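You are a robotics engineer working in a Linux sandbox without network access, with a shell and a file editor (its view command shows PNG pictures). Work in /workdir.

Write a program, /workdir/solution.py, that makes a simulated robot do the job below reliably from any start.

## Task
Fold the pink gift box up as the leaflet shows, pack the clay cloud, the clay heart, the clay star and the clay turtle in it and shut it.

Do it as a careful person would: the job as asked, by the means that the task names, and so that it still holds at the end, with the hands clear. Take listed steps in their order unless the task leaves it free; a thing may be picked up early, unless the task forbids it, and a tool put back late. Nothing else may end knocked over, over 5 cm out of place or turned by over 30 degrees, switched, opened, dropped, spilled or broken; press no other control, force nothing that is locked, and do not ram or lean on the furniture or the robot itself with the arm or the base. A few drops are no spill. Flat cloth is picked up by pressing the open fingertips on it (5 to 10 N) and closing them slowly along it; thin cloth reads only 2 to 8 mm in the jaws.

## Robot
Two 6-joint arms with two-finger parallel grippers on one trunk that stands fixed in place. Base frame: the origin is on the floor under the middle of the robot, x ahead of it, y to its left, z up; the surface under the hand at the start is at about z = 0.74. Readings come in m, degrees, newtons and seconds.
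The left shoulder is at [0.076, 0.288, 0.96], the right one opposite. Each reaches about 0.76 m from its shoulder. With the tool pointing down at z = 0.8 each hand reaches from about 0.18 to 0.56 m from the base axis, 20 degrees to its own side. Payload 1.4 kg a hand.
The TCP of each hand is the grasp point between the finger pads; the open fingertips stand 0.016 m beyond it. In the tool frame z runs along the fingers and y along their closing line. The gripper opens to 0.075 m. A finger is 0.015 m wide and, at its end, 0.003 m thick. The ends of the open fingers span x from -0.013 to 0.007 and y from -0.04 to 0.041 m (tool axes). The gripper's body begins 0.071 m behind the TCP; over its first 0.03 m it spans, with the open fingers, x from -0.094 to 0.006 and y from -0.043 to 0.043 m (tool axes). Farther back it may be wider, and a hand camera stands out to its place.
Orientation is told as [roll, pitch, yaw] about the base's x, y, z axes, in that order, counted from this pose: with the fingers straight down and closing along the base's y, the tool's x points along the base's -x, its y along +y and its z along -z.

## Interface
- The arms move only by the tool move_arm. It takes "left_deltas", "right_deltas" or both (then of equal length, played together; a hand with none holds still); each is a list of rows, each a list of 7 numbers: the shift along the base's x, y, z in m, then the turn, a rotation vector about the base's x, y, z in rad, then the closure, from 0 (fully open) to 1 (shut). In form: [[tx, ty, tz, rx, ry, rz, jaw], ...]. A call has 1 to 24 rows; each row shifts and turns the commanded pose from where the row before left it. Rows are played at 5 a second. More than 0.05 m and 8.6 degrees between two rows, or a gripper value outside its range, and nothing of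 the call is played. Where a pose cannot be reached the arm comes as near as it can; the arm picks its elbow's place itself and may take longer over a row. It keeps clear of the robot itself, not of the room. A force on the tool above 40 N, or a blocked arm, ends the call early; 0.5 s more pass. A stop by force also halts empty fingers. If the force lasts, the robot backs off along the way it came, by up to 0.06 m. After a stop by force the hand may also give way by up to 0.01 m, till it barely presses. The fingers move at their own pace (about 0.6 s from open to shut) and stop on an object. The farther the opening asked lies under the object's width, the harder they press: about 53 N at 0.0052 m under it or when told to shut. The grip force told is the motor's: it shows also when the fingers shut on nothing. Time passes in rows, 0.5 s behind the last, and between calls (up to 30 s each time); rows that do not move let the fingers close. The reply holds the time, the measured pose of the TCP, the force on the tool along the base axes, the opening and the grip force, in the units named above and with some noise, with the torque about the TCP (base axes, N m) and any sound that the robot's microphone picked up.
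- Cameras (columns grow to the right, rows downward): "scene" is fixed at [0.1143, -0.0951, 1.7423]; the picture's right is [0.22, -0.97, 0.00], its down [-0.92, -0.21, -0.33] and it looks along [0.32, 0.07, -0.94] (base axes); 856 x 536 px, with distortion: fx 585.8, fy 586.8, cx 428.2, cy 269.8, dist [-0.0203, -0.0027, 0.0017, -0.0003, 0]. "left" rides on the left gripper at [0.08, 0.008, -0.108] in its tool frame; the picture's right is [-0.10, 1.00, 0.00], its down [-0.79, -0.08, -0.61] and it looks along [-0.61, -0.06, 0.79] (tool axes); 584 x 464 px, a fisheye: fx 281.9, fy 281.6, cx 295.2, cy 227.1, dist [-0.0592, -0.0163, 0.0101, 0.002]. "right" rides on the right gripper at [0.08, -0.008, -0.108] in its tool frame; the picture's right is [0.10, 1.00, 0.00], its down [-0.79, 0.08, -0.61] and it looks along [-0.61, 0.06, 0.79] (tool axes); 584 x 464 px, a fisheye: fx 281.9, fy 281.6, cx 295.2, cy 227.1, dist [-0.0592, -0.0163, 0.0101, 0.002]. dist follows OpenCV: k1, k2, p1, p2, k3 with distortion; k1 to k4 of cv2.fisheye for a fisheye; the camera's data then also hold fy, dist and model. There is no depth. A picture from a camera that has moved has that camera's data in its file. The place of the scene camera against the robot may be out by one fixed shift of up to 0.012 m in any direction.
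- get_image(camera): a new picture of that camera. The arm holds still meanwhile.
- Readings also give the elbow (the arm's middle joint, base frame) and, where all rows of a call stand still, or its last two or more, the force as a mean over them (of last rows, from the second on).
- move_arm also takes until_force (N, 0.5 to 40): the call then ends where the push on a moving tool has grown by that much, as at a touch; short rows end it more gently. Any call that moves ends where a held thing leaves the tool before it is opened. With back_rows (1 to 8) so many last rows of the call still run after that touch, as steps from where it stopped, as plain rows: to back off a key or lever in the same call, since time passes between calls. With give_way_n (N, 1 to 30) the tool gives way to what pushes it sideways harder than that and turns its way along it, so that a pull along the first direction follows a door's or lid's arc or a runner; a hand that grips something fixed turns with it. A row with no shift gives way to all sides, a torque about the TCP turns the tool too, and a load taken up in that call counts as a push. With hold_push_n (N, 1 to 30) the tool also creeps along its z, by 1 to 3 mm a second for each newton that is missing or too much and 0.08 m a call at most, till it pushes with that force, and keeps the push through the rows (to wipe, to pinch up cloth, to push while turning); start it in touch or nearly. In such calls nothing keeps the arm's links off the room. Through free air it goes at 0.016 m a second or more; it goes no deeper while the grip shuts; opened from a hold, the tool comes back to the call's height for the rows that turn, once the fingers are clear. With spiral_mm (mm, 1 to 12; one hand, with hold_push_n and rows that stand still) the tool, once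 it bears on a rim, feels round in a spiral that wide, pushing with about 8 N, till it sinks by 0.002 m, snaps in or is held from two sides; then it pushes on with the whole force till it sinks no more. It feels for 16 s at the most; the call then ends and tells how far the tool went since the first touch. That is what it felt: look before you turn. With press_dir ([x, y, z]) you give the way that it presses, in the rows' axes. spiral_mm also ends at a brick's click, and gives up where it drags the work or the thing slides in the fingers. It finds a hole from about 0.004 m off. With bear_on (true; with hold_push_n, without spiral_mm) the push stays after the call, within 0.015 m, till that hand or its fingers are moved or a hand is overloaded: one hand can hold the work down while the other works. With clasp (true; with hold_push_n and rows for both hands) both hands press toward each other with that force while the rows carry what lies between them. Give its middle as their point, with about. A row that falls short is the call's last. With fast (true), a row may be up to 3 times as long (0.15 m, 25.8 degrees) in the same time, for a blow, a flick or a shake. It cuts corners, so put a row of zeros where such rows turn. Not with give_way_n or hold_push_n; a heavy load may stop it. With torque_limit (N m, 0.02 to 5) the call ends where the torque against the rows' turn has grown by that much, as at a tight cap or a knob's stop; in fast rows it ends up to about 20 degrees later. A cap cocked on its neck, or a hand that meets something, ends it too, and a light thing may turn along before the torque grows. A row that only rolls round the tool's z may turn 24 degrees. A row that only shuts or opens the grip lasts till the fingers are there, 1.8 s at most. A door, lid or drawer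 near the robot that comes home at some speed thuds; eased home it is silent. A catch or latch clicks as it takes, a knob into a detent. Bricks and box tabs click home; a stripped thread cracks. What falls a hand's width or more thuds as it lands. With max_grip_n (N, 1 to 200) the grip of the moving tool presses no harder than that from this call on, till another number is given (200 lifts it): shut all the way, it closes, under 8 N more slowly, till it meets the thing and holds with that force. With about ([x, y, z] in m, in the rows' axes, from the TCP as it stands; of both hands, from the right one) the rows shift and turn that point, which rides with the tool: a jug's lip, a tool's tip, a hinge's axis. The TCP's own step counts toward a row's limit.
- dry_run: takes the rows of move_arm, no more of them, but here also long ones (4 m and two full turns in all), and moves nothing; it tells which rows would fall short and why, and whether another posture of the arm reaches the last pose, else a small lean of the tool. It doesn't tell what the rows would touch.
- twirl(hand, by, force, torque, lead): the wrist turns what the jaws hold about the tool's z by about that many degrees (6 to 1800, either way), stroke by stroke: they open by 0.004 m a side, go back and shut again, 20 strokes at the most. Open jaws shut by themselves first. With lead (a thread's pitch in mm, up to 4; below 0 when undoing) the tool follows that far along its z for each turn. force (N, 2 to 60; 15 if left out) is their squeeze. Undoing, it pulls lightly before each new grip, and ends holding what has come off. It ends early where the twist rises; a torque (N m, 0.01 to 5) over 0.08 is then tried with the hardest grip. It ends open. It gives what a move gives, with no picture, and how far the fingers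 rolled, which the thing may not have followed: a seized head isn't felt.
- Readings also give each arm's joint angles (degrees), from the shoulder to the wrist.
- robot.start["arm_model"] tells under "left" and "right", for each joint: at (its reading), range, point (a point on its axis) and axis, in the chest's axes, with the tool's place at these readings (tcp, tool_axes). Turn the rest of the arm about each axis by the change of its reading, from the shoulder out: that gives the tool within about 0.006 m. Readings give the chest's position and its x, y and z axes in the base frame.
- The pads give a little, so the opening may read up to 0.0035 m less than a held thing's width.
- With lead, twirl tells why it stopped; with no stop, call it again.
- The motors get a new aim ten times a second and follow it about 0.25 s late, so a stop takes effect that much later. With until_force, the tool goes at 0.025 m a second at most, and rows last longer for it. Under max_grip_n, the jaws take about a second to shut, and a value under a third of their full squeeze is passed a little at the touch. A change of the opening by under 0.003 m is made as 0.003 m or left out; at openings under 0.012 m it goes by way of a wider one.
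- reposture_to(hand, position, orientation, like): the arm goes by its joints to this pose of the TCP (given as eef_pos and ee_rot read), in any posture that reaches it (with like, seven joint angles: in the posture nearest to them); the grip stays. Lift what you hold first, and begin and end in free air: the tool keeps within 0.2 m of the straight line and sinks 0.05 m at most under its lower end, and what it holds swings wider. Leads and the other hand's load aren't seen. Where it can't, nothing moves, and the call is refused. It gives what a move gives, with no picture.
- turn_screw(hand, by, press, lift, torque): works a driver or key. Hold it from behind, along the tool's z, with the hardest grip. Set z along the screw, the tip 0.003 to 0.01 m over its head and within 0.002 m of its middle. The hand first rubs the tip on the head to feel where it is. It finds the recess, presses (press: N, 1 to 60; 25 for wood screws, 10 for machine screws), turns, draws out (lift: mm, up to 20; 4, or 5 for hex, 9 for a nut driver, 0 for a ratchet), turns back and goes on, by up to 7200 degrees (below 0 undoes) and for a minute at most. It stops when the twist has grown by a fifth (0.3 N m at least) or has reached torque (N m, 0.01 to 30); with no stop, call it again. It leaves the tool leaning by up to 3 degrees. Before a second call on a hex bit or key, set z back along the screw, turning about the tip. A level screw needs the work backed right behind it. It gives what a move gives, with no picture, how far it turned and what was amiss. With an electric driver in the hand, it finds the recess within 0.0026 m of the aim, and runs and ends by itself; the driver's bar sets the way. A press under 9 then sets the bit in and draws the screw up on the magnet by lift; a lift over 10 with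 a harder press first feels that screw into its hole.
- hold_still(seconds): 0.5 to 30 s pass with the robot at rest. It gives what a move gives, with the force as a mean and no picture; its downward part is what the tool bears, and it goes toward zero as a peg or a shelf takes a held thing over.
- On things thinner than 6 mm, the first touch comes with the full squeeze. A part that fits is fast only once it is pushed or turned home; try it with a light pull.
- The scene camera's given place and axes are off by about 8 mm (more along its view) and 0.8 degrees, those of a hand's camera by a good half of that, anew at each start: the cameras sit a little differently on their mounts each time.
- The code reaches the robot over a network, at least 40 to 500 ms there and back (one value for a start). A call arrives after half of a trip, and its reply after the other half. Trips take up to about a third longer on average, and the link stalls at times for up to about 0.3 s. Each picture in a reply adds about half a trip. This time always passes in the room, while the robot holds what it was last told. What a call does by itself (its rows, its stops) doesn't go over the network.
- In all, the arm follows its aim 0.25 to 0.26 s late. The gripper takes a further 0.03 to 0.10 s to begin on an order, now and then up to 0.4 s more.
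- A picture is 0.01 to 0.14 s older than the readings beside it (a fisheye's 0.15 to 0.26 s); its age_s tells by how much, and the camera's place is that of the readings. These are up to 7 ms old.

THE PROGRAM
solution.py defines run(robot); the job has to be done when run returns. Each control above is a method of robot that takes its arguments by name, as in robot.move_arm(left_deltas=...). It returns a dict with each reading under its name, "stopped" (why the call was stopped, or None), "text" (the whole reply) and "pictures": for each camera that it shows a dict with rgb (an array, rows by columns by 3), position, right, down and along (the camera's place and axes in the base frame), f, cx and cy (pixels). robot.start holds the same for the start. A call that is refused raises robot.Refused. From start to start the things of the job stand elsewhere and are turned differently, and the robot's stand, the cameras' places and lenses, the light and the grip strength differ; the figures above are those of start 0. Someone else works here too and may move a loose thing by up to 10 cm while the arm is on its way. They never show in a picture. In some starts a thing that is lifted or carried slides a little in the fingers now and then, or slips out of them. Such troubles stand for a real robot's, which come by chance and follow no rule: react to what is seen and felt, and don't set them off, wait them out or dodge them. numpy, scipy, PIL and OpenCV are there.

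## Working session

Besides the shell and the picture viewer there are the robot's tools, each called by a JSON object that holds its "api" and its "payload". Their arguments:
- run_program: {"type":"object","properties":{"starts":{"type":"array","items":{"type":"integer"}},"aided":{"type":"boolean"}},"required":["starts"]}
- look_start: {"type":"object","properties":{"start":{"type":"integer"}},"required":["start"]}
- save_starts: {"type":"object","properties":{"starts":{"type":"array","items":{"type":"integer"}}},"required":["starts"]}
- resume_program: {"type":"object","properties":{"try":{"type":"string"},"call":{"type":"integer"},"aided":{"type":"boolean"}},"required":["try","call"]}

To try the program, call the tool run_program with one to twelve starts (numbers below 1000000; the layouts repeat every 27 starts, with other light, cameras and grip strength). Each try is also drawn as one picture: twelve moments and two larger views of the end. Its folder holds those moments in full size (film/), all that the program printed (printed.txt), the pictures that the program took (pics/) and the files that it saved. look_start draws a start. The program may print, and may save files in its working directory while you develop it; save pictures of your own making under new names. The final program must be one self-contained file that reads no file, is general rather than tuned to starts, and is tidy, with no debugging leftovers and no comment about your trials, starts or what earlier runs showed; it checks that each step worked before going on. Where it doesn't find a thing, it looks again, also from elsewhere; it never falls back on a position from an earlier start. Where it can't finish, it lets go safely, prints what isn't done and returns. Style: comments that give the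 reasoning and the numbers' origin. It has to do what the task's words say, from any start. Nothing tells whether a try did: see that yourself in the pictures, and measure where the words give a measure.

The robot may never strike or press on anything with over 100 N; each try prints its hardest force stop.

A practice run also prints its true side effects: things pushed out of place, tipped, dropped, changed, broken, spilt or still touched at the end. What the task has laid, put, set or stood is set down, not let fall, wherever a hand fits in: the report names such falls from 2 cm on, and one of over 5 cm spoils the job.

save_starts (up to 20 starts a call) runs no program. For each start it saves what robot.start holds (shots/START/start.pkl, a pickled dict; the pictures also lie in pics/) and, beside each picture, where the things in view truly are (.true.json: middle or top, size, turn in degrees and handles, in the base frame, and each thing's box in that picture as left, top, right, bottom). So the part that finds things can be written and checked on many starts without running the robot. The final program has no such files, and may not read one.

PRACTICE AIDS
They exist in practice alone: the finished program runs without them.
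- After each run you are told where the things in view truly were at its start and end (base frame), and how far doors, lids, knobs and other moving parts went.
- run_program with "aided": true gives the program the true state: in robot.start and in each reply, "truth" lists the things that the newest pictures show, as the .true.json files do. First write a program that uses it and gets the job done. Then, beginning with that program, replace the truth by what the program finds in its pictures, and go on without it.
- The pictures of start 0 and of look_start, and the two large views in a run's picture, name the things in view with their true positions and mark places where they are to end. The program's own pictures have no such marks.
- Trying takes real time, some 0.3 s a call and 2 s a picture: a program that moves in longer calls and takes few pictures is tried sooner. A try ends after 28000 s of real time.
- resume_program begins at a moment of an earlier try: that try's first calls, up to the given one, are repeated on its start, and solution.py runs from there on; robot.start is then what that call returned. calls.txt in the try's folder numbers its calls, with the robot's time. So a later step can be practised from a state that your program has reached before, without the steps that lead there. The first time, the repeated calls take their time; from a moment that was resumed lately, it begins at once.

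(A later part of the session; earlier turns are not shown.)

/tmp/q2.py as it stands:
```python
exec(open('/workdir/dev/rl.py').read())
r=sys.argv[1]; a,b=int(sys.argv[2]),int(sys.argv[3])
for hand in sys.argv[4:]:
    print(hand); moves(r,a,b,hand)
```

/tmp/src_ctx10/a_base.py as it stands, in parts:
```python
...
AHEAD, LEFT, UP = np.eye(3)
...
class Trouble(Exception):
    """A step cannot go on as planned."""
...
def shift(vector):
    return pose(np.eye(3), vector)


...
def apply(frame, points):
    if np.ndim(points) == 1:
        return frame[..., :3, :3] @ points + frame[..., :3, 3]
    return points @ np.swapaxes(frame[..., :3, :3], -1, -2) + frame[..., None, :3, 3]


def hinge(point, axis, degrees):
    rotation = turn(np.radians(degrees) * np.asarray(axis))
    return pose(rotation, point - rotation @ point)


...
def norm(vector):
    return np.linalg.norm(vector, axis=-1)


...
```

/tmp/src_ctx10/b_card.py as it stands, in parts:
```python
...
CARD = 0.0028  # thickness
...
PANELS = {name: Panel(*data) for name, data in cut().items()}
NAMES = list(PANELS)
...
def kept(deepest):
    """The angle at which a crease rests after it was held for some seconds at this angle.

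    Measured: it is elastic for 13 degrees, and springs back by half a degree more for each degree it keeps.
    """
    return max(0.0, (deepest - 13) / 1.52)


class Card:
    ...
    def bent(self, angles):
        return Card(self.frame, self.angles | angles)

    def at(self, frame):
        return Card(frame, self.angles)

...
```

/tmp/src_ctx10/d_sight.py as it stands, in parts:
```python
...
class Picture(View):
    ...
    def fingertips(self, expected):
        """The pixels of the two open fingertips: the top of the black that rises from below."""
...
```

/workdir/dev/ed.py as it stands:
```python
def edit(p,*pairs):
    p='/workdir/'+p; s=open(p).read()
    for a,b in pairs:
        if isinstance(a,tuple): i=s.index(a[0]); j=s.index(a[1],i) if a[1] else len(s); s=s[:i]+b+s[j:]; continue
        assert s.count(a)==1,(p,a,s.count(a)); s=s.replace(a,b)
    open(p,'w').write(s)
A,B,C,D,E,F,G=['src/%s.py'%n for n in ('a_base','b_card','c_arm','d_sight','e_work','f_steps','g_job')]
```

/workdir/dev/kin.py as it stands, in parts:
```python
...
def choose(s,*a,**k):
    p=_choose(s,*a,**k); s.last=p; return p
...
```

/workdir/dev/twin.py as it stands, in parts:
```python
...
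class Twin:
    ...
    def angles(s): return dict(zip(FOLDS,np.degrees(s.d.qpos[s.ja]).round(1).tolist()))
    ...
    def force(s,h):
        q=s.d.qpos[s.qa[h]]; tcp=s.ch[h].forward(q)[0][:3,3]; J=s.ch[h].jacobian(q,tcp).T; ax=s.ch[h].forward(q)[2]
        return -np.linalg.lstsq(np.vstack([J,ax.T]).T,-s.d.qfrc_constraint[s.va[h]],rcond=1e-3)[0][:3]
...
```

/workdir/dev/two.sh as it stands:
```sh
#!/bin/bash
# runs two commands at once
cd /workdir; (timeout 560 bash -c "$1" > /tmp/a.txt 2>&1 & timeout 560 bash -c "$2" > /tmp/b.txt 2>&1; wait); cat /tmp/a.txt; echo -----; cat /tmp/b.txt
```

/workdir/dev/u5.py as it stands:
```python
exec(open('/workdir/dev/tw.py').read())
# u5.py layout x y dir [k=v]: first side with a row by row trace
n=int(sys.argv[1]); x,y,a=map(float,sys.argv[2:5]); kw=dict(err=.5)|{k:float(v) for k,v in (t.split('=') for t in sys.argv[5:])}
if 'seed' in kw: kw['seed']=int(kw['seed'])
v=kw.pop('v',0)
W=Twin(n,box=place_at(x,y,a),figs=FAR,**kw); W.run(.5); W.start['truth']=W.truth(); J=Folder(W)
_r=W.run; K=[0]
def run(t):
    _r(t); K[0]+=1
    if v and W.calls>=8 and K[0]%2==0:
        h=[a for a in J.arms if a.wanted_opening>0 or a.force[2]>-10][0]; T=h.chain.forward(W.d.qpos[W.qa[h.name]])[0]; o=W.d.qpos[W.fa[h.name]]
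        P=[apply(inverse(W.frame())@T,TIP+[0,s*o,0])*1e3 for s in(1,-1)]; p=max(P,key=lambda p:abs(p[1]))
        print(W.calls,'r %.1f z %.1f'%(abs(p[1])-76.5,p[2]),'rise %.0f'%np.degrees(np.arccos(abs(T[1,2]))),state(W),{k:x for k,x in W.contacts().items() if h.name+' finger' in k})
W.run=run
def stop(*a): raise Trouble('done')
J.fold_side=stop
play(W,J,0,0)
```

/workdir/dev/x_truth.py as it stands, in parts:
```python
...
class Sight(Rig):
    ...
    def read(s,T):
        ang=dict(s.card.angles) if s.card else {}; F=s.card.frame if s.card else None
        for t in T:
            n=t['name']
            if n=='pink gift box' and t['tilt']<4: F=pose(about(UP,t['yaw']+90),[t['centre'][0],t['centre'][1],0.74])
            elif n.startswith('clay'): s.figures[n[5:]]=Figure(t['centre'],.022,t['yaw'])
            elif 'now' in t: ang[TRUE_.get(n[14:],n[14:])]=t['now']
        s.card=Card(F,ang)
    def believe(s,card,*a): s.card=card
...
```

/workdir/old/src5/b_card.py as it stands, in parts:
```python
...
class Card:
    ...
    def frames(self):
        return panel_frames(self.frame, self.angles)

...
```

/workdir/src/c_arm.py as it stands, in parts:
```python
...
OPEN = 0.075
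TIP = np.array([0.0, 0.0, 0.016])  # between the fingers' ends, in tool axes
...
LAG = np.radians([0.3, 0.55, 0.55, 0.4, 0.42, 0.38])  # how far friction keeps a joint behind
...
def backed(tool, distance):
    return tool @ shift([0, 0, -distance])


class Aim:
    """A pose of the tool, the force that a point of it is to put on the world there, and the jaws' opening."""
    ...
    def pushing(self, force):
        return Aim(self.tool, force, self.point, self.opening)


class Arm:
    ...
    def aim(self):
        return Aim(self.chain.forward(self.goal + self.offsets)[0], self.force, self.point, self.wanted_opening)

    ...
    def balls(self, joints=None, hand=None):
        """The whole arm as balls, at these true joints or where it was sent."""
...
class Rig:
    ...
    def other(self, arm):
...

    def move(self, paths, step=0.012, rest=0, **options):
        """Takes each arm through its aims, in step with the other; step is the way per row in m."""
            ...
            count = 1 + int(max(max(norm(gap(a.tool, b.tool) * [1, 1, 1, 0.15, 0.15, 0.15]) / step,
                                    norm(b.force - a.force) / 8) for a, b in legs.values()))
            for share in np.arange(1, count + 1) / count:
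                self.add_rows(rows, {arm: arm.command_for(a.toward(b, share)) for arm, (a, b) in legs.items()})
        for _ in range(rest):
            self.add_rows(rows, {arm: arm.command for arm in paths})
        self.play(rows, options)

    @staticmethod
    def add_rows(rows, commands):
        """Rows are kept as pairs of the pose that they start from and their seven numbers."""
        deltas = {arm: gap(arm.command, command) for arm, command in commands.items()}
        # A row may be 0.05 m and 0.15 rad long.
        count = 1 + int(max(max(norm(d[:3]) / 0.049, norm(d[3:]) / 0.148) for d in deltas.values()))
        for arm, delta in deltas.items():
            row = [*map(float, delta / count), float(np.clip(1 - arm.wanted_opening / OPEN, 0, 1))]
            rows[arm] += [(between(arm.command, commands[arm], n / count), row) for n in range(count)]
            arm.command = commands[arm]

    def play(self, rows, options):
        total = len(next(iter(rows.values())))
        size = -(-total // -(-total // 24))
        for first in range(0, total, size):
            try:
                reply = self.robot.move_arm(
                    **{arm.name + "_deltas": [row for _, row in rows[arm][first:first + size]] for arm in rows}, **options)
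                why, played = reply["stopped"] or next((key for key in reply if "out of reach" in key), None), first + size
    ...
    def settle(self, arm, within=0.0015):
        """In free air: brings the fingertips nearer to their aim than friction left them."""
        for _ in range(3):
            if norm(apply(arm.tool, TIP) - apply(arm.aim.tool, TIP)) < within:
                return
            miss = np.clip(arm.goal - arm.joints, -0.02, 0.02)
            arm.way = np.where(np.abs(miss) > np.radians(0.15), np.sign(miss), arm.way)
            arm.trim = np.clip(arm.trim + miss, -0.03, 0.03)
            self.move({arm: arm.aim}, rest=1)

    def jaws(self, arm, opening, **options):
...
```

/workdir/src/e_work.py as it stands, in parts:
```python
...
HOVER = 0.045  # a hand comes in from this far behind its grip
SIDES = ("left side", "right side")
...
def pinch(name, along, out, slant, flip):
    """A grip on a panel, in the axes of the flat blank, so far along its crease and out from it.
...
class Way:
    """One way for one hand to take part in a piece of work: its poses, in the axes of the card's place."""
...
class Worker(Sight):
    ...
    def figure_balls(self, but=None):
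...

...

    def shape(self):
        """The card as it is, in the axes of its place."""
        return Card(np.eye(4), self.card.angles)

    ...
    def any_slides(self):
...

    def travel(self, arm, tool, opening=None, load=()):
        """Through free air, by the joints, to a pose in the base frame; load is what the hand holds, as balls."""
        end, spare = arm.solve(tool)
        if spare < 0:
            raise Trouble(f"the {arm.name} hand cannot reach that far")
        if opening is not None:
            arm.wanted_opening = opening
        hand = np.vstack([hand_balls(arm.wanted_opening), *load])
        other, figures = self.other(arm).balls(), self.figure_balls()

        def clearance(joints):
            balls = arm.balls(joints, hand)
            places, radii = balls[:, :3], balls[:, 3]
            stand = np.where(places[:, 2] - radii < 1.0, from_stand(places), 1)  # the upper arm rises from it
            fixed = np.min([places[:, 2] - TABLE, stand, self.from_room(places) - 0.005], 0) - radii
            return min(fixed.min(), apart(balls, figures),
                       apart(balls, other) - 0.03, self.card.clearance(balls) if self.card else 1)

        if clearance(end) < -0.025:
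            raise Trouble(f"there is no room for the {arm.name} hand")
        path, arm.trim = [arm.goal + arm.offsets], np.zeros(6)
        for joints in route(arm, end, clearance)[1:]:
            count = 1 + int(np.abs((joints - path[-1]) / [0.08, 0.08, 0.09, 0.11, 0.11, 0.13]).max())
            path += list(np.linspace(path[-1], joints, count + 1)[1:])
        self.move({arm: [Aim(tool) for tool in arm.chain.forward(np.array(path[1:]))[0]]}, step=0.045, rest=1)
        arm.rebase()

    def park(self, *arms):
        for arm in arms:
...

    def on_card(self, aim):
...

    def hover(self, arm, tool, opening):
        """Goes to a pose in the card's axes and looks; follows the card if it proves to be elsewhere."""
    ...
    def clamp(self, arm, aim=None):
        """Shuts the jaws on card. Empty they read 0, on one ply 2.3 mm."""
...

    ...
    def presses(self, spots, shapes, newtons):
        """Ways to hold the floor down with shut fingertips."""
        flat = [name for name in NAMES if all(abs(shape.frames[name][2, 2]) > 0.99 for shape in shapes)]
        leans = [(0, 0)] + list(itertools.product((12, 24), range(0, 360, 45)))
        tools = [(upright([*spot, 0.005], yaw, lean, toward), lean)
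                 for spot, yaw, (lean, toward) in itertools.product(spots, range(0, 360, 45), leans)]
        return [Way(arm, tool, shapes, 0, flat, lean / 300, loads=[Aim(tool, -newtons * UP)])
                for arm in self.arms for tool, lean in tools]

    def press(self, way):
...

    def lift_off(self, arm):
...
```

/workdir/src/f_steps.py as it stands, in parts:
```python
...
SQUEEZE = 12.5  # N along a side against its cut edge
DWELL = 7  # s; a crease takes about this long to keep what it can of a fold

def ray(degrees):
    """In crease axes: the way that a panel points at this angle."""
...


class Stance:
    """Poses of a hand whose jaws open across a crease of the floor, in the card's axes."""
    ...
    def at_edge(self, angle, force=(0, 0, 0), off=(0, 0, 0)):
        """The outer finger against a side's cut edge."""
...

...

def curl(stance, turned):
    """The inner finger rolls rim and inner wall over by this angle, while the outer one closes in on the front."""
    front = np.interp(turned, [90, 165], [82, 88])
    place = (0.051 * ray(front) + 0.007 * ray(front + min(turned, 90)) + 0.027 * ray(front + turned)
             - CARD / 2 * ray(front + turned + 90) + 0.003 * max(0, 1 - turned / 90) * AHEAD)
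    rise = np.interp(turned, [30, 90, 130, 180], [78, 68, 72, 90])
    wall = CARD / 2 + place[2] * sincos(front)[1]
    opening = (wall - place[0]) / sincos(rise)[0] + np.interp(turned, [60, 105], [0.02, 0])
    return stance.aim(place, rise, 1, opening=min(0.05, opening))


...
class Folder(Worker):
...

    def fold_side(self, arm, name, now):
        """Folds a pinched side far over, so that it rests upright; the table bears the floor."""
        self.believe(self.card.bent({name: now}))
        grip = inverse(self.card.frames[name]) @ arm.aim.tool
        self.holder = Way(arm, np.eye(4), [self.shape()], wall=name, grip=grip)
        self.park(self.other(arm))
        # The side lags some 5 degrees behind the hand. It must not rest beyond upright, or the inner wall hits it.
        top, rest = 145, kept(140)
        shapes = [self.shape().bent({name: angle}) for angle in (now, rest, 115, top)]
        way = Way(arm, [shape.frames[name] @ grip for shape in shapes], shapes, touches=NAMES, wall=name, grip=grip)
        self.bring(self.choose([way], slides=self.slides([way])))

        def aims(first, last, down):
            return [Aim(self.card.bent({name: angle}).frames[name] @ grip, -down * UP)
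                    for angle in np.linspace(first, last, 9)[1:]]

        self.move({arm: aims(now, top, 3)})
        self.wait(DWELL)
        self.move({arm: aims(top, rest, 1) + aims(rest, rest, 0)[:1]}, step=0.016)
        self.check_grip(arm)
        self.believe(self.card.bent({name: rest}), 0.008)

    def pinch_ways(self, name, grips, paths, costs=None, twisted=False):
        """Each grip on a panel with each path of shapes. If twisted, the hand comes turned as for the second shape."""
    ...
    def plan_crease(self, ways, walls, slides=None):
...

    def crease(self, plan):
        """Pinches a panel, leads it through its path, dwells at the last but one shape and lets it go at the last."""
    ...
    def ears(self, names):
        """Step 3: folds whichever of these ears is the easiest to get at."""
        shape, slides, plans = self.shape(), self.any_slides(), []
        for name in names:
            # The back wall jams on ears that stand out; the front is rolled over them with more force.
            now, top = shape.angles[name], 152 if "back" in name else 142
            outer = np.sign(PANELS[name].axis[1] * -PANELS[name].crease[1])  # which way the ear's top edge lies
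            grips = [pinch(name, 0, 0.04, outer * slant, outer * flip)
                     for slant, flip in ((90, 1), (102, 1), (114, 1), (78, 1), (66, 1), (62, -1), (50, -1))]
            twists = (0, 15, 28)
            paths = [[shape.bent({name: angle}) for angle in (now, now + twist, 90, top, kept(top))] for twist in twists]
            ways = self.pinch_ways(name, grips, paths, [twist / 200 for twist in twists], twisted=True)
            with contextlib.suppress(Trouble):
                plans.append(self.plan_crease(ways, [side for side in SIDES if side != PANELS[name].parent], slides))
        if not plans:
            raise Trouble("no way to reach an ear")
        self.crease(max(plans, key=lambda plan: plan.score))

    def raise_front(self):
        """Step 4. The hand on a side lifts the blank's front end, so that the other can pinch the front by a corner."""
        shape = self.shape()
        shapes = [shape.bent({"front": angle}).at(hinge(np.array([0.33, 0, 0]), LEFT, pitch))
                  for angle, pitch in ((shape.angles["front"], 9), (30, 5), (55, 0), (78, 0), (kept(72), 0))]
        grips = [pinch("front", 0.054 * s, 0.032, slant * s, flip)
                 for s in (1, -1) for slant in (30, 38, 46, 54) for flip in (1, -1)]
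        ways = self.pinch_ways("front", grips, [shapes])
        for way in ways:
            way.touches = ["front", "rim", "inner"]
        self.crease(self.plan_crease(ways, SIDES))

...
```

```bash
cd /workdir; python /tmp/q2.py 042_start5 202 216 left; python /tmp/q2.py 042_start5 202 210 right | cut -c1-200; for r in 039_start0 039_start5 039_start19; do grep -n -A14 "first side" runs/$r/log.txt | head -30 | cut -c1-170; done; diff /tmp/src_ctx10/f_steps.py src/f_steps.py | head -120
```

```text
left
203 first_side/lift_edge tip [402. 154.   8.] off [ 3. -2. -0.] z [-0.03 -0.17 -0.98] q [18. 44. 95. 40. 80.  0.] F [0. 0. 0.] [-0.6, 0.5, 1.3] op 24.0 g 0.0
204 lift_edge/settle tip [393. 158.   3.] off [-6.  1. -5.] z [-0.05 -0.17 -0.98] q [18. 44. 97. 40. 80. -0.] F [0. 0. 0.] [2.9, 0.2, -1.7] op 24.0 g 0.2
205 lift_edge/settle tip [400. 156.  10.] off [ 1. -1.  2.] z [-0.04 -0.17 -0.98] q [18. 44. 96. 40. 80.  0.] F [0. 0. 0.] [-0.2, 0.3, -1.3] op 24.0 g 0.0
206 lift_edge/settle tip [399. 157.   8.] off [ 1.  0. -0.] z [-0.03 -0.17 -0.98] q [18. 43. 97. 39. 80. -0.] F [0. 0. 0.] [2.7, -0.7, -2.0] op 24.0 g 0.1
207 first_side/lift_edge tip [397. 159.   0.] off [-2.  3. -2.] z [-0.04 -0.16 -0.99] q [18. 44. 97. 39. 81. -1.] F [ 0.  0. -5.] [0.6, 0.6, 8.4] op 23.8 g 0.0
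208 first_side/lift_edge tip [394. 142.   3.] off [-2. -6.  1.] z [-0.04 -0.2  -0.98] q [19. 44. 97. 38. 78.  2.] F [ -3. -13.  -2.] [-1.9, 12.9, 0.3] op 25.1 g 5.7
209 first_side/lift_edge tip [394. 139.  18.] off [ -0.   2. -15.] z [-0.02 -0.1  -0.99] q [22. 43. 95. 42. 84.  4.] F [ -3. -13.  -5.] [4.0, 12.5, -1.6] op 25.3 g 6.2
210 first_side/lift_edge tip [403. 167.  45.] off [4. 8. 8.] z [-0.04 -0.28 -0.96] q [14. 39. 96. 44. 74. -5.] F [0. 0. 0.] [2.4, -0.7, -1.1] op 24.0 g 0.2
211 first_side/travel tip [407. 177.  33.] off [1. 9. 7.] z [ 0.47 -0.77 -0.43] q [ -5.  38. 140. -39.  36.  15.] F [0. 0. 0.] [-1.8, -0.2, 1.6] op 24.0 g 0.1
212 first_side/settle tip [396. 160.  23.] off [-10.  -8.  -2.] z [ 0.46 -0.7  -0.55] q [  1.  34. 142. -35.  46.  17.] F [0. 0. 0.] [0.8, 1.4, -2.5] op 24.0 g 0.0
213 first_side/settle tip [409. 165.  27.] off [ 3. -2.  1.] z [ 0.48 -0.7  -0.53] q [ -0.  35. 140. -36.  45.  16.] F [0. 0. 0.] [-0.7, -0.4, 1.5] op 24.0 g 0.1
214 first_side/settle tip [403. 167.  23.] off [-3.  0. -2.] z [ 0.47 -0.7  -0.53] q [ -1.  35. 141. -37.  45.  16.] F [0. 0. 0.] [0.7, -0.7, 0.5] op 24.0 g 0.2
215 _run_code/first_side tip [392.  97.  42.] off [ -2. -17.  13.] z [ 0.48 -0.65 -0.59] q [ 16.  27. 144. -37.  60.  21.] F [-1. -4.  3.] [-0.9, 1.1, -3.6] op 24.0 g 0.1
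216 first_side/clamp tip [392. 125.  20.] off [-4.  2. -2.] z [ 0.5  -0.58 -0.65] q [ 13.  29. 144. -36.  64.  18.] F [0. 0. 0.] [0.1, 1.3, 0.5] op 0.0 g 40.7
right
203 first_side/lift_edge tip [360.  -2.  -2.] off [-5. -7. -7.] z [ 0.04  0.17 -0.98] q [37. 47. 93. 34. 82. 51.] F [  0.   0. -24.] [1.1, -0.1, 23.7] op 0.0 g 0.0
204 lift_edge/settle tip [360.  -2.  -2.] off [-5. -7. -7.] z [ 0.04  0.17 -0.98] q [37. 47. 93. 34. 82. 51.] F [  0.   0. -24.] [0.1, -1.0, 24.7] op 0.0 g 0.1
205 lift_edge/settle tip [360.  -2.  -2.] off [-5. -7. -7.] z [ 0.04  0.17 -0.98] q [37. 47. 93. 34. 82. 51.] F [  0.   0. -24.] [0.3, -0.5, 24.0] op 0.0 g 0.0
206 lift_edge/settle tip [360.  -2.  -2.] off [-5. -7. -7.] z [ 0.04  0.17 -0.98] q [37. 47. 93. 34. 82. 51.] F [  0.   0. -24.] [0.7, -0.2, 23.6] op 0.0 g 0.1
207 first_side/lift_edge tip [361.  -2.  -2.] off [-5. -7. -7.] z [ 0.04  0.17 -0.98] q [37. 47. 93. 34. 82. 51.] F [  0.   0. -24.] [0.6, -1.5, 24.0] op 0.0 g 0.0
208 first_side/lift_edge tip [362.   1.   0.] off [-3. -4. -5.] z [ 0.04  0.18 -0.98] q [37. 47. 93. 33. 82. 51.] F [  1.   4. -23.] [0.4, -4.3, 20.2] op 0.0 g 0.0
209 first_side/lift_edge tip [362.   1.   0.] off [-3. -5. -5.] z [ 0.04  0.18 -0.98] q [37. 47. 93. 33. 82. 51.] F [  1.   4. -23.] [-1.2, -4.2, 20.6] op 0.0 g 0.7
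210 first_side/lift_edge tip [363.  -3.  -2.] off [-3. -9. -7.] z [ 0.04  0.17 -0.98] q [37. 47. 93. 34. 82. 51.] F [  0.   0. -24.] [-0.8, 0.0, 24.7] op 0.0 g 0.2
44:STEP 178 t=355 raising the first side
45-   plan  right [ 0.34 -0.08  1.48] score 0.74 (None, 0.06) 1.1s
46-   look 182 l ok 114/3 [-12  -5  -2] 
47-   look 186 r ok 100/2 [-12  -3  -2] 
48-   !! 191 {'right hand out of reach, approached as far as the arm can': 'row 1 (row 1: the arm would meet the other arm; short by 0.004 m and 0.0 degrees)'}
49:Trouble in raising the first side: right hand out of reach, approached as far as the arm can
50-   at 191 [('first_side', 1515), ('hold_and_lift', 1494), ('lift_edge', 1479), ('move', 546), ('play', 571)]
51-   !! 192 {'left hand out of reach, approached as far as the arm can': 'row 1 (row 1: the arm would meet the other arm; short by 0.018 m and 2.0 degrees)'}
52-   !! 196 {'right hand out of reach, approached as far as the arm can': 'row 2 (row 2: the arm would meet the other arm; short by 0.009 m and 2.0 degrees)'}
53-   look 202 s ok 187/0 x13 [-9 -4 -1] 
54-   look 205 l ok 174/4 [-8 -4 -1] 
55-   look 209 r ok 165/0 [-8 -4 -1] 
56-  state [ 0.332 -0.053 -4.699] rs=4
57-  figs heart [416 370][-4 -4] star [370 297][-4 -5] turtle [263 329][-3 -2] cloud [343 375][-2 -3]
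58:STEP 210 t=414 raising the first side
59-   plan  left [ 0.33 -0.05 -4.7 ] score 0.60 (None, 0.11) 1.3s
60-   look 214 r ok 125/0 [-9 -2 -1] 
61-   look 218 l ok 70/1 [-10  -4  -1] 
62-   look 221 l ok 70/0 [-11  -5  -1] 
63-   look 224 l ok 71/0 [-12  -5  -1] 
64:Trouble in raising the first side: the card is not where it was seen
65-   at 224 [('first_side', 1515), ('hold_and_lift', 1494), ('lift_edge', 1470), ('hover', 1307)]
66-   !! 225 {'stopped': 'stopped in row 6 (left hand): the force on the tool passed its limit at 41 N (the readings are from after the stop); the commanded pose is now t
67-   look 235 s ok 185/4 x13 [-9 -3 -1] rs=4+8 ls=0+27
68-   GUARD
69-   refit 187/6
70-   look 238 l ok 164/1 [-8 -3 -1] 
71-   look 242 r ok 164/0 [-7 -3 -1] 
72-  state [ 0.333 -0.052 -4.635] rs=4
73-  figs heart [415 371][-5 -3] star [370 298][-4 -4] turtle [263 330][-3 -1] cloud [343 376][-2 -2]
39:STEP 158 t=288 raising the first side
40-   plan  left [  0.37   0.04 -12.99] score 0.94 (None, 0.06) 1.1s
41-   look 163 r ok 112/2 [2 0 0] 
42-   look 167 l ok 74/7 [ 2 -1  0] 
43-   !! 172 {'left hand out of reach, approached as far as the arm can': 'row 1 (row 1: the arm would meet the other arm; short by 0.003 m and 1.0 degrees)'}
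44:Trouble in raising the first side: left hand out of reach, approached as far as the arm can
45-   at 172 [('first_side', 1515), ('hold_and_lift', 1494), ('lift_edge', 1479), ('move', 546), ('play', 571)]
46-   !! 177 {'right hand out of reach, approached as far as the arm can': 'row 1 (row 1: the arm would meet the other arm; short by 0.01 m and 1.0 degrees)'}
47-   look 183 s ok 30/0 x13 [ 5 -6  0] ls=0+5
48-   look 186 l ok 166/0 [ 3 -3  0] 
49-   look 190 r ok 197/0 [ 3 -1  0] 
50-  state [  0.356   0.011 -10.025] 
51-  figs heart [267 417][7 3] star [412 410][-5 -3] turtle [342 397][ 0 -6] cloud [483 327][-1  0]
52:STEP 191 t=344 raising the first side
53-   plan  left [  0.36   0.01 -10.02] score 0.67 (None, 0.11) 1.7s
54-   !! 195 {'stopped': 'stopped in row 15 (right hand): the force on the tool passed its limit at 66 N (the readings are from after the stop); the commanded pose is now
55:Trouble in raising the first side: stopped in row 15 (right hand): the force on the tool passed its limit at 66 N (the readings are from after the stop); the commanded
56-   at 195 [('first_side', 1512), ('press', 1377), ('hover', 1303), ('travel', 1290), ('move', 546), ('play', 571)]
57-   look 203 s ok 29/0 x13 [ 3 -1  0] 
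58-   look 206 l ok 165/0 [ 3 -2  0] 
59-   look 210 r ok 189/0 [3 0 0] 
60-  state [ 0.356  0.012 -9.914] 
61-  figs heart [265 408][ 5 -6] star [412 410][-5 -3] turtle [342 398][ 0 -5] cloud [488 316][  4 -11]
62:STEP 211 t=378 raising the first side
63-   plan  left [ 0.36  0.01 -9.91] score 0.71 (None, 0.11) 1.4s
64-   look 215 r ok 105/3 [2 0 0] 
65-   look 219 l ok 95/6 [ 3 -2  0] 
66-   look 222 l ok 94/7 [ 3 -2  0] 
67-   look 225 l ok 91/3 [ 3 -2  0] 
68:Trouble in raising the first side: the card is not where it was seen
5a6
> SQUEEZE = 12.5  # N along a side against its cut edge
36,39c37,44
<     def at_edge(self, reach, angle, force=(0, 0, 0), above=0.0):
<         """The outer finger against the panel's end."""
<         place = reach * ray(angle) - CARD / 2 * ray(angle + 90) + above * UP
<         return self.aim(place, 80 + 0.3 * angle * (self.name != "front"), -1, force, 0.05)
---
>     def at_edge(self, angle, force=(0, 0, 0), off=(0, 0, 0)):
>         """The outer finger against a side's cut edge."""
>         return self.aim(0.0515 * ray(angle) - CARD / 2 * ray(angle + 90) + off, 80 + 0.3 * angle, -1, force, 0.025)
> 
>     def lifts(self, squeeze):
>         """Friction on the edge holds half of the squeeze; the crease yields to 5 N there."""
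>         return [self.at_edge(0, (-6, 0, -4)), self.at_edge(0, (-squeeze, 0, -2.5))] + [
>             self.at_edge(angle, min(angle / 3, 4.8) * ray(angle + 90) - squeeze * ray(angle)) for angle in (6, 15, 28, 40)]
42,44c47,49
<         """The outer finger under the panel; 40 degrees is as flat as the hand can lie."""
<         return self.aim(out * ray(angle) - CARD / 2 * ray(angle + 90) + 0.002 * UP * (angle == 0),
<                         max(40, angle), -1, angle / 15 * ray(angle + 90), 0.02)
---
>         """The outer finger under the panel; the hand cannot lie much flatter than 42 degrees."""
>         return self.aim(out * ray(angle) - CARD / 2 * ray(angle + 90), max(42, angle), -1,
>                         max(0, angle - 10) / 10 * ray(angle + 90), 0.025)
84,118c89,104
<     def lift_edge(self, arm, helper, stance, reach, top, squeeze, lift):
<         """Bends a flat panel up by friction on its cut edge, which holds half of the squeeze."""
<         def edge(*arguments, **more):
<             return self.on_card(stance.at_edge(*arguments, **more))
< 
<         self.hover(arm, stance.at_edge(reach + 0.009, 0, above=0.015).tool, 0.05)
<         self.move({arm: [edge(reach + 0.009, 0, above=0.003), edge(reach + 0.009, 0, (0, 0, -5))]}, step=0.005)
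<         hold = helper.aim
<         against = self.card.frame[:3, :3] @ PANELS[stance.name].outward * 0.3 * squeeze
<         self.move({arm: [edge(reach, 0, (-6, 0, -4)), edge(reach, 0, (-squeeze, 0, -2.5))],
<                    helper: hold.pushing(hold.force + against)}, step=0.005)
<         start, angle = apply(arm.tool, arm.point), 0
<         for _ in range(9):
<             aimed = min(top, max(angle, 0) + 20)
<             self.move({arm: edge(reach, aimed, lift * ray(aimed + 90) - squeeze * ray(aimed))}, step=0.003)
<             inward, _, risen = (apply(arm.tool, arm.point) - start) @ (self.card.frame @ stance.axes)[:3, :3]
<             before, angle = angle, np.degrees(np.arctan2(risen, reach + inward))
<             slipped = np.hypot(risen, reach + inward) < 0.62 * reach
<             if slipped or angle > top - 8:
<                 break
<             lift += 0.8 * (angle < before + 6)
<         clear = stance.at_edge(reach + 0.009, 0, above=reach * sincos(min(angle, 90))[0] + 0.01 * slipped)
<         self.move({arm: [arm.aim.pushing((0, 0, 0)), self.on_card(clear)], helper: hold})
<         self.believe(self.card.bent({stance.name: kept(before if slipped else angle)}))
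<         return not slipped and angle > top - 14
< 
<     def hold_and_lift(self, way, helper, reach, top, squeeze, lift):
<         """Tries the edge a few times, squeezing a little harder each time."""
<         for attempt in range(3):
<             if self.lift_edge(way.arm, helper.arm, way.stance, reach, top, squeeze * (1 + attempt / 8), lift):
<                 return
<             self.look(way.arm)
<             if self.card.angles[way.stance.name] > 12:
<                 return
<         raise Trouble(f"the {way.stance.name} slips off the finger")
---
>     def lift_edge(self, way, helper):
>         """Bends a flat side up by its cut edge, far enough that it stays off the table."""
>         arm, stance, hold = way.arm, way.first, helper.arm.aim
>         lifts = [self.on_card(aim) for aim in stance.lifts(SQUEEZE + 8 * self.fickle)]
>         self.move({arm: self.on_card(stance.at_edge(0, off=(0.009, 0, 0.006)))}, rest=1)
>         self.settle(arm)
>         self.move({arm: [self.on_card(stance.at_edge(0, (0, 0, -down), (0.009, 0, 0))) for down in (0, 5)]}, step=0.005)
>         # The table's friction alone would not hold the blank against the squeeze.
>         self.move({arm: lifts[:2], helper.arm: hold.pushing(hold.force - 0.3 * lifts[1].force)}, step=0.005)
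>         self.move({arm: lifts[2:]}, step=0.003, rest=5)
>         missed = norm(apply(arm.tool, arm.point) - apply(arm.aim.tool, arm.point))
>         self.move({arm: [arm.aim.pushing((0, 0, 0)), self.on_card(stance.at_edge(0, off=(0.012, 0, 0.035)))],
>                    helper.arm: hold})
>         if missed > 0.025:
>             raise Trouble(f"the {stance.name} has slipped off the finger")
>         self.believe(self.card.bent({stance.name: kept(38)}))
121c107
<         """Nothing stands up yet to be gripped: one hand holds the floor down, the other lifts a side by its edge."""
---
>         """Nothing stands up yet to be gripped: one hand holds the floor down, the other picks at a side's edge."""
125,129c111,119
<             aims = [first.at_edge(0.06, 0), first.at_edge(0.0515, 45), second.under(0.066, 0), second.under(0.022, 55)]
<             ways.append(Way(arm, [aim.tool for aim in aims], [shape] * 4, [0.05, 0.05, 0.02, 0.02], NAMES,
<                             (38 - lean) / 100, stance=first, second=second))
<         _, way, helper, *_ = self.choose(ways, self.presses([(0, -0.03), (0, 0.03)], [shape]))
<         arm, stance, name = way.arm, way.second, way.stance.name
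---
>             loads = first.lifts(SQUEEZE + 4)[1::2] + [second.under(0.022, 55)]
>             aims = [loads[0], loads[2], second.under(0.066, 5), loads[3]]
>             ways.append(Way(arm, [aim.tool for aim in aims], [shape] * 4, 0.025, NAMES, (38 - lean) / 100,
>                             first=first, second=second, loads=loads))
>         helps = self.presses([(0, -0.03), (0, 0.03)], [shape], 24)
>         for way in helps:
>             way.loads = [way.loads[0].pushing([0, -4 * np.sign(apply(way.tools[0], TIP)[1]), -24])] + way.loads
>         _, way, helper, *_ = self.choose(ways, helps)
>         arm, stance, name = way.arm, way.second, way.first.name
131,135c121,125
<         self.press(helper, 24)
<         if self.card.angles[name] < 14:
<             # The crease yields at 0.25 N m, which is 5 N at the edge.
<             self.hold_and_lift(way, helper, 0.0515, 45, 14, 4.5)
<         self.travel(arm, self.card.frame @ shift(0.01 * UP) @ stance.under(0.066, 0).tool, 0.02)
---
>         self.press(helper)
>         self.hover(arm, way.first.at_edge(0, off=(0.009, 0, 0.015)).tool, 0.025)
>         if self.card.angles[name] < 13:
>             self.lift_edge(way, helper)
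>         self.travel(arm, self.card.frame @ shift(0.008 * UP) @ stance.under(0.066, 5).tool)
137,140c127,128
<         self.move({arm: [self.on_card(stance.under(out, 0)) for out in (0.06, 0.044)]}, step=0.006)
<         self.move({arm: [self.on_card(stance.under(out, angle)) for angle, out in (
<             (15, 0.039), (25, 0.036), (35, 0.03), (45, 0.024), (55, 0.022)) if angle > self.card.angles[name]]
<                    or arm.aim}, step=0.008)
---
>         self.move({arm: [self.on_card(stance.under(out, angle)) for out, angle in (
>             (0.06, 5), (0.044, 6), (0.039, 17), (0.035, 27), (0.03, 37), (0.024, 47), (0.022, 55))]}, step=0.007)
295c283
<         plan = self.choose(ways, self.presses([(0.02, -0.025), (0.02, 0.025)], [shape]), self.any_slides())
---
```

```bash
cd /workdir; cp -r src /tmp/src_ctx11
cat > /tmp/e1.py <<'EOF'
exec(open('/workdir/dev/ed.py').read())
edit(F,("SQUEEZE = 12.5  # N along a side against its cut edge\n",""),
(("    def at_edge(self","def curl"),'''    def at_edge(self, angle, force=(0, 0, 0), off=(0, 0, 0)):
        """The outer finger against a side's cut edge, with the blank tilted about the opposite side's crease."""
        place = 0.2045 * ray(angle) - 0.153 * AHEAD - CARD / 2 * ray(angle + 90)
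        return self.aim(place + off, 80 + 0.3 * angle, -1, force, 0.025)

    def lifting(self, angle, squeeze):
        """Friction on the edge holds half of the squeeze; the far crease yields to 1.5 N there."""
        return self.at_edge(angle, np.interp(angle, [0, 13], [-2, 1.5]) * ray(angle + 90) - squeeze * ray(angle))


def propped(shape, name, angle):
    """The blank tilted up about a side's crease, while that side stays on the table."""
    return shape.bent({name: angle}).at(hinge(PANELS[name].crease, PANELS[name].axis, -angle))


'''),
(("    def lift_edge","    def fold_side"),'''    def plan_first_side(self, name, held):
        shape, ways = self.shape(), []
        high, low = propped(shape, held, PROP), propped(shape, held, kept(PROP) - 3)
        shapes = [shape, high, low, low, shape.bent({name: 55, held: kept(PROP)})]
        for arm, facing, lean, slant, twist in itertools.product(self.arms, (1, -1), (0, 15), (14, 26, 38), (0, 12, 24)):
            stance, grip = Stance(name, facing, lean), pinch(name, 0, 0.026, -facing * slant, -facing)
            loads = [stance.lifting(angle, SQUEEZE) for angle in (0, PROP)]
            taking = low.bent({name: twist}).frames[name] @ grip
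            taking = shift(apply(low.frames[name] @ grip, TIP) - apply(taking, TIP)) @ taking
            tools = [loads[0].tool, loads[1].tool, backed(taking, HOVER), taking, shapes[-1].frames[name] @ grip]
            ways.append(Way(arm, tools, shapes, [0.025, 0.025, 0.06, 0.06, 0.003], NAMES, twist / 200,
                            name=name, held=held, stance=stance, loads=loads + [Aim(taking)]))
        return self.choose(ways, self.presses([PANELS[held].crease[:2] + 0.036 * PANELS[held].outward[:2]], shapes[:4], 14))

    def first_side(self):
        """Nothing stands up yet to be gripped, and no finger gets under the flat card.

        So one hand holds a side down, and the other lifts the whole blank by the opposite cut edge, till that side's
        crease keeps it propped up. Then it pinches the raised side in the air.
        """
        _, way, helper, *_ = self.best_of(lambda names: self.plan_first_side(*names), (SIDES, SIDES[::-1]))
        arm, stance, low, squeeze = way.arm, way.stance, way.shapes[2], SQUEEZE + 8 * self.fickle
        self.park(arm)
        self.press(helper)
        self.hover(arm, stance.at_edge(0, off=(0.009, 0, 0.015)).tool, 0.025)
        self.move({arm: [self.on_card(stance.at_edge(0, (0, 0, -down), (0.009, 0, 0))) for down in (0, 5)]}, step=0.005)
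        hold, lifts = helper.arm.aim, [self.on_card(stance.lifting(angle, squeeze)) for angle in np.linspace(0, PROP, 9)]
        self.move({arm: [self.on_card(stance.at_edge(0, (-5, 0, -4))), lifts[0]],
                   helper.arm: hold.pushing(hold.force - 0.4 * lifts[0].force)}, step=0.005)
        self.move({arm: lifts[1:3]}, step=0.006)
        self.move({arm: lifts[3:]}, step=0.01, rest=8)
        slipped = norm(apply(arm.tool, arm.point) - apply(arm.aim.tool, arm.point)) > 0.025
        rest = low.angles[way.held]
        self.move({arm: [self.on_card(aim) for aim in (stance.at_edge(36, -4 * ray(36)), stance.at_edge(rest + 4),
                                                       stance.at_edge(rest + 4, off=(0.02, 0, 0.012)))], helper.arm: hold})
        if slipped:
            raise Trouble("the blank has slipped off the finger")
        self.believe(self.card.bent({way.held: kept(PROP)}))
        self.travel(arm, self.card.frame @ way.tools[2], OPEN, card=low.at(self.card.frame @ low.frame))
        self.move({arm: self.on_card(way.tools[3])})
        self.clamp(arm)
        self.lift_off(helper.arm)
        self.move({arm: self.on_card(Aim(way.tools[4], -2 * UP))})
        self.fold_side(arm, way.name, 55)

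'''),
("DWELL = 7","PROP = 48  # degrees by which the flat blank is tilted at first\nSQUEEZE = 7.5  # N against its cut edge meanwhile\nDWELL = 7"),
(("        shape, slides, plans = self.shape(), self.any_slides(), []","    def raise_front"),'''        shape, slides = self.shape(), self.any_slides()

        def plan(name):
            # The back wall jams on ears that stand out; the front is rolled over them with more force.
            now, top = shape.angles[name], 152 if "back" in name else 142
            outer = np.sign(PANELS[name].axis[1] * -PANELS[name].crease[1])  # which way the ear's top edge lies
            grips = [pinch(name, 0, 0.04, outer * slant, outer * flip)
                     for slant, flip in ((90, 1), (102, 1), (114, 1), (78, 1), (66, 1), (62, -1), (50, -1))]
            twists = (0, 15, 28)
            paths = [[shape.bent({name: angle}) for angle in (now, now + twist, 90, top, kept(top))] for twist in twists]
            ways = self.pinch_ways(name, grips, paths, [twist / 200 for twist in twists], twisted=True)
            return self.plan_crease(ways, [side for side in SIDES if side != PANELS[name].parent], slides)

        self.crease(self.best_of(plan, names))

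'''))
edit(E,("    def shape(self):",'''    @staticmethod
    def best_of(planner, choices):
        plans = []
        for choice in choices:
            with contextlib.suppress(Trouble):
                plans.append(planner(choice))
        if not plans:
            raise Trouble("no way to reach it")
        return max(plans, key=lambda plan: plan.score)

    def shape(self):'''),
("opening=None, load=()):","opening=None, load=(), card=None):"),
("other, figures = self.other(arm).balls(), self.figure_balls()","other, figures, card = self.other(arm).balls(), self.figure_balls(), card or self.card"),
("self.card.clearance(balls) if self.card else 1)","card.clearance(balls) if card else 1)"),
('"""Ways to hold the floor down with shut fingertips."""','"""Ways to hold the card down with shut fingertips."""'),
("abs(shape.frames[name][2, 2]) > 0.99","shape.frames[name][2, 2] > 0.99"))
edit(C,(("            arm.way = np.where(np.abs(miss)","            self.move({arm: arm.aim}, rest=1)"),'''            way = np.where(np.abs(miss) > np.radians(0.15), np.sign(miss), arm.way)
            # A joint that turns back gets only part of what friction may take, so that it does not overshoot.
            arm.way, arm.trim = way, np.clip(arm.trim + miss - 0.5 * LAG * (way - arm.way), -0.03, 0.03)
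'''))
EOF
python /tmp/e1.py; grep -n "under(\|lifts(" src/*.py; cat dev/kin.py | head -60; dev/two.sh "python dev/u5.py 0 .353 -.079 3" "python dev/u5.py 5 .373 .045 -13" 2>&1 | tail -40
```

```text
"""planner-only run: every move succeeds. kin.py LAYOUT... [stop=word] [v=1]"""
import os; os.environ['OMP_NUM_THREADS']='1'
exec(open('/workdir/dev/rl.py').read()); import json,traceback
exec(open('/workdir/dev/x_truth.py').read().split('\n')[5])
O=dict(a.split('=') for a in sys.argv[1:] if '=' in a); NS=[int(a) for a in sys.argv[1:] if '=' not in a]
def play(s,rows,options):
    s.rows+=len(next(iter(rows.values())))+4
    for a in rows:
        a.joints=a.goal.copy(); a.reading=a.chain.forward(a.joints)[0]
        a.opening=a.wanted_opening or (.035 if 0<len(s.taken)<4 else .0087 if 'front' in [f.name for f in traceback.extract_stack()] else .0023)
    s.heard+='click'
Rig.play=play
def wait(s,t): s.rows+=t*5
Rig.wait=wait
def look(s,arm,strict=True,**k): s.rows+=8; return list(s.figures)
Sight.look=look; Worker.robot_allows=lambda *a: True
def survey(s):
    T={t['name']:t for f in glob.glob(f'/workdir/shots/{N%27}/pics/*.true.json') for t in json.load(open(f))['things']}; b=T['pink gift box']
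    rng=np.random.default_rng(N); j=(N>=27)*1.
    s.state[PLACE]=np.array([*b['centre'][:2],np.radians((b['yaw']+270)%360-180)])+j*rng.normal(size=3)*[.01,.01,.03]; s.card=s.card_of(s.state)
    for a in s.arms: a.offsets=j*rng.normal(size=6)*np.radians([1.5,.8,.8,3,2,3])
    for k in FIGURES:
        t=T['clay '+k]; g=np.stack(np.meshgrid(np.linspace(-1,1,21),np.linspace(-1,1,21),0),-1).reshape(-1,3); g=g[norm(g)<=1]*[.026 if k=='cloud' else .019,.017,0]
        s.figures[k]=Figure(np.array([*t['centre'][:2],.75]),g@about(UP,t['yaw']).T,.002)
    a,b=np.array(LEAF[N%27]).reshape(2,2); d=unit(b-a); A=np.array([[d[1],-d[0]],d]); s.leaflet=A,np.array([A@a-.025,A@b+[.15,.015]])
    s.bounds(np.array([[*a,0],[*b,0]]))
Job.survey=survey
_choose=Worker.choose
def choose(s,*a,**k):
    p=_choose(s,*a,**k); s.last=p; return p
Worker.choose=choose
_next=Job.next_step
def next_step(s):
    st=_next(s)
    if s.name: OUT.append(s.name+(':%.2f'%s.last.score if s.last else '')+('@%.2f,%.2f,%.0f'%tuple(flat_place(s.card.frame)) if O.get('v') and s.last else ''))
    s.last=None; s.name=st and ''.join(w[:2] for w in st[0].split() if w not in('the',))
    return None if st and O.get('stop','#') in st[0] else st
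Job.next_step=next_step
def print_(*a): OUT.append('[%s]'%' '.join(map(str,a)).split(': ')[-1])
_wd=Job.withdraw
def withdraw(s):
    if O.get('why'):
        tb=sys.exc_info()[2]; fr=[f for f,_ in traceback.walk_tb(tb)]; _p(sys.exc_info()[1],[(f.f_code.co_name,f.f_lineno) for f in fr[1:]]); globals()['FR']={f.f_code.co_name:f.f_locals for f in fr}; exec(open(O['why']).read(),globals()); sys.exit()
    _wd(s)
Job.withdraw=withdraw
Job.look_round=lambda s: s.park(*s.arms)
_p=print
for N in NS:
    OUT=[]; t=time.time(); print=print_
    S=Job(types.SimpleNamespace(start=start('x_start%d'%N),Refused=KeyError)); S.rows=0; S.name=None
    try: left=S.work()
    except Exception: left=traceback.format_exc()[-600:]
    print=_p; print(N,'LEFT '+left if left else 'ok','%.0fs robot %.0fs'%(time.time()-t,S.rows/5),' '.join(OUT[1:]),flush=True)
side1 FAILED Trouble('the right hand has no hold of the card') [('clamp', 300), ('check_grip', 305)] ls=6 {'left side|left finger1': 3.9, 'left side|left finger-1': 12.4}
side1  0-17 t=32 [ 0.352 -0.078  2.691] ls=6 
-----
side1 FAILED Trouble('the left hand has no hold of the card') [('clamp', 300), ('check_grip', 305)] rs=4 {'right side|right finger1': 14.1, 'right side|right finger-1': 2.3}
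side1  0-17 t=33 [  0.372   0.044 -12.925] rs=4 
```

```bash
cd /workdir; python dev/u5.py 5 .373 .045 -13 v=1 | cut -c1-170 | awk 'NR%3==0' | head -70
```

```text
9 r 59.8 z 11.0 rise 77  {}
9 r 60.0 z 2.0 rise 77  {'table|left finger1': 7.4}
10 r 51.5 z 2.0 rise 77  {'table|left finger1': 4.1, 'left side|left finger1': 5.5}
11 r 51.5 z 2.3 rise 78  {'left side|left finger1': 7.5}
11 r 51.6 z 3.8 rise 79 rs=4 {'left side|left finger1': 7.4}
11 r 51.6 z 5.2 rise 80 ls=4 rs=9 {'left side|left finger1': 7.5}
12 r 51.6 z 6.1 rise 81 ls=4 rs=11 {'left side|left finger1': 7.6}
12 r 51.7 z 6.5 rise 83 ls=5 rs=13 {'left side|left finger1': 7.7}
12 r 51.7 z 7.0 rise 85 ls=6 rs=14 {'left side|left finger1': 7.9}
12 r 51.7 z 7.4 rise 87 back=3 ls=6 rs=16 {'left side|left finger1': 8.1}
12 r 51.7 z 7.8 rise 89 back=4 ls=6 rs=18 {'left side|left finger1': 8.2}
13 r 51.8 z 8.2 rise 89 back=4 ls=7 rs=20 {'left side|left finger1': 8.5}
13 r 51.7 z 8.7 rise 87 back=5 ls=7 rs=24 {'left side|left finger1': 8.7}
13 r 51.7 z 8.6 rise 87 back=5 ls=7 rs=24 {'left side|left finger1': 8.6}
13 r 51.8 z 8.5 rise 87 back=5 ls=7 rs=24 {'left side|left finger1': 8.6}
14 r 51.8 z 8.2 rise 87 back=5 ls=7 rs=25 {'left side|left finger1': 8.7}
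14 r 51.9 z 6.2 rise 90 back=5 ls=5 rs=22 {'left side|left finger1': 4.8}
14 r 27.0 z 90.0 rise 85 rs=5 {}
14 r 49.1 z 77.9 rise 84 rs=4 {}
15 r 78.2 z 71.1 rise 80 rs=4 {}
15 r 77.7 z 36.1 rise 65 rs=4 {}
15 r 69.4 z 22.1 rise 47 rs=4 {}
15 r 69.2 z 23.8 rise 27 rs=4 {}
16 r 71.7 z 29.4 rise 19 rs=4 {}
16 r 40.4 z 20.8 rise 19 rs=4 {}
17 r 24.6 z 34.7 rise 19 rs=4 {}
17 r 19.4 z 52.4 rise 19 rs=4 {}
side1  0-17 t=33 [  0.372   0.044 -12.925] rs=4 
```

```bash
cd /workdir; sed -i 's/PANELS\[held\].crease\[:2\] + 0.036 \*/PANELS[held].crease[:2] + 0.014 */' src/f_steps.py; python dev/u5.py 5 .373 .045 -13 v=1 | cut -c1-170 | awk 'NR%3==0' | head -70;  python dev/u5.py 0 .353 -.079 3
```

```text
9 r 59.5 z 9.3 rise 80  {}
9 r 59.7 z 0.5 rise 80  {'table|left finger1': 7.9}
10 r 51.3 z 0.6 rise 80  {'table|left finger1': 3.8, 'left side|left finger1': 5.1}
11 r 51.3 z 0.8 rise 80  {'left side|left finger1': 7.6}
11 r 51.3 z 2.4 rise 82 rs=5 {'left side|left finger1': 7.4}
11 r 51.2 z 3.9 rise 83 ls=4 rs=9 {'left side|left finger1': 7.5}
12 r 51.2 z 5.0 rise 84 back=3 ls=5 rs=12 {'left side|left finger1': 7.5}
12 r 51.0 z 6.6 rise 86 back=4 ls=7 rs=17 {'left side|left finger1': 7.3}
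12 r 51.0 z 7.0 rise 88 back=6 ls=7 rs=23 rw=3 {'left side|left finger1': 7.2}
12 r 50.9 z 7.5 rise 90 back=8 lid=3 ls=8 rs=29 rw=4 {'left side|left finger1': 7.1}
12 r 50.9 z 8.1 rise 89 back=10 lid=4 ls=8 rs=35 rw=5 {'left side|left finger1': 6.7}
13 r 50.8 z 8.9 rise 87 back=11 lid=5 ls=9 rs=38 rw=6 {'left side|left finger1': 6.8}
13 r 50.6 z 10.2 rise 85 back=12 lid=6 ls=10 rs=43 rw=7 {'left side|left finger1': 6.5}
13 r 50.6 z 10.0 rise 85 back=13 lid=6 ls=10 rs=43 rw=7 {'left side|left finger1': 6.4}
13 r 50.7 z 9.8 rise 85 back=13 lid=6 ls=10 rs=43 rw=7 {'left side|left finger1': 6.5}
14 r 50.7 z 9.4 rise 85 back=13 lid=6 ls=9 rs=43 rw=7 {'left side|left finger1': 7.0}
14 r 51.2 z 5.0 rise 88 back=11 lid=5 ls=5 rs=36 rw=5 {'left side|left finger1': 3.7}
14 r 42.7 z 51.1 rise 89 back=4 rs=14 {}
14 r 57.4 z 43.8 rise 87 back=3 rs=13 {}
15 r 85.1 z 33.8 rise 82 back=3 rs=13 {}
15 r 78.6 z 0.1 rise 65 back=3 rs=13 {}
15 r 68.8 z -12.3 rise 46 back=3 rs=12 {}
15 r 69.2 z -11.1 rise 26 back=3 rs=12 {}
16 r 72.0 z -7.3 rise 19 back=3 rs=12 {}
16 r 40.3 z -9.8 rise 19 back=3 rs=12 {}
17 r 26.9 z -1.5 rise 19 back=4 rs=15 {}
17 r 26.1 z 2.7 rise 19 back=5 rs=20 {'left side|left finger1': 47.0, 'left side|left finger-1': 46.4}
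18 r 26.1 z 2.7 rise 19 back=5 rs=20 {'left side|left finger1': 47.0, 'left side|left finger-1': 46.4}
18 r 25.1 z 1.6 rise 19 rs=19 {'left side|left finger1': 32.1, 'left side|left finger-1': 37.6}
19 r 19.8 z 2.1 rise 19 rs=18 {'left side|left finger1': 25.1, 'left side|left finger-1': 19.9}
19 r 17.2 z 4.5 rise 28 ls=11 rs=18 {'left side|left finger1': 35.8, 'left side|left finger-1': 34.6}
19 r 14.0 z 8.9 rise 39 ls=28 rs=18 {'left side|left finger1': 21.9, 'left side|left finger-1': 16.0}
19 r 10.8 z 11.2 rise 51 ls=48 rs=19 {'left side|left finger1': 46.1, 'left side|left finger-1': 47.3}
side1 FAILED Trouble('done') [('stop', 15)] ls=17 rs=48 {'right side|right finger1': 31.7, 'right side|right finger-1': 24.7}
side1  0-19 t=36 [ 0.35  -0.081  1.582] ls=17 rs=48 
```

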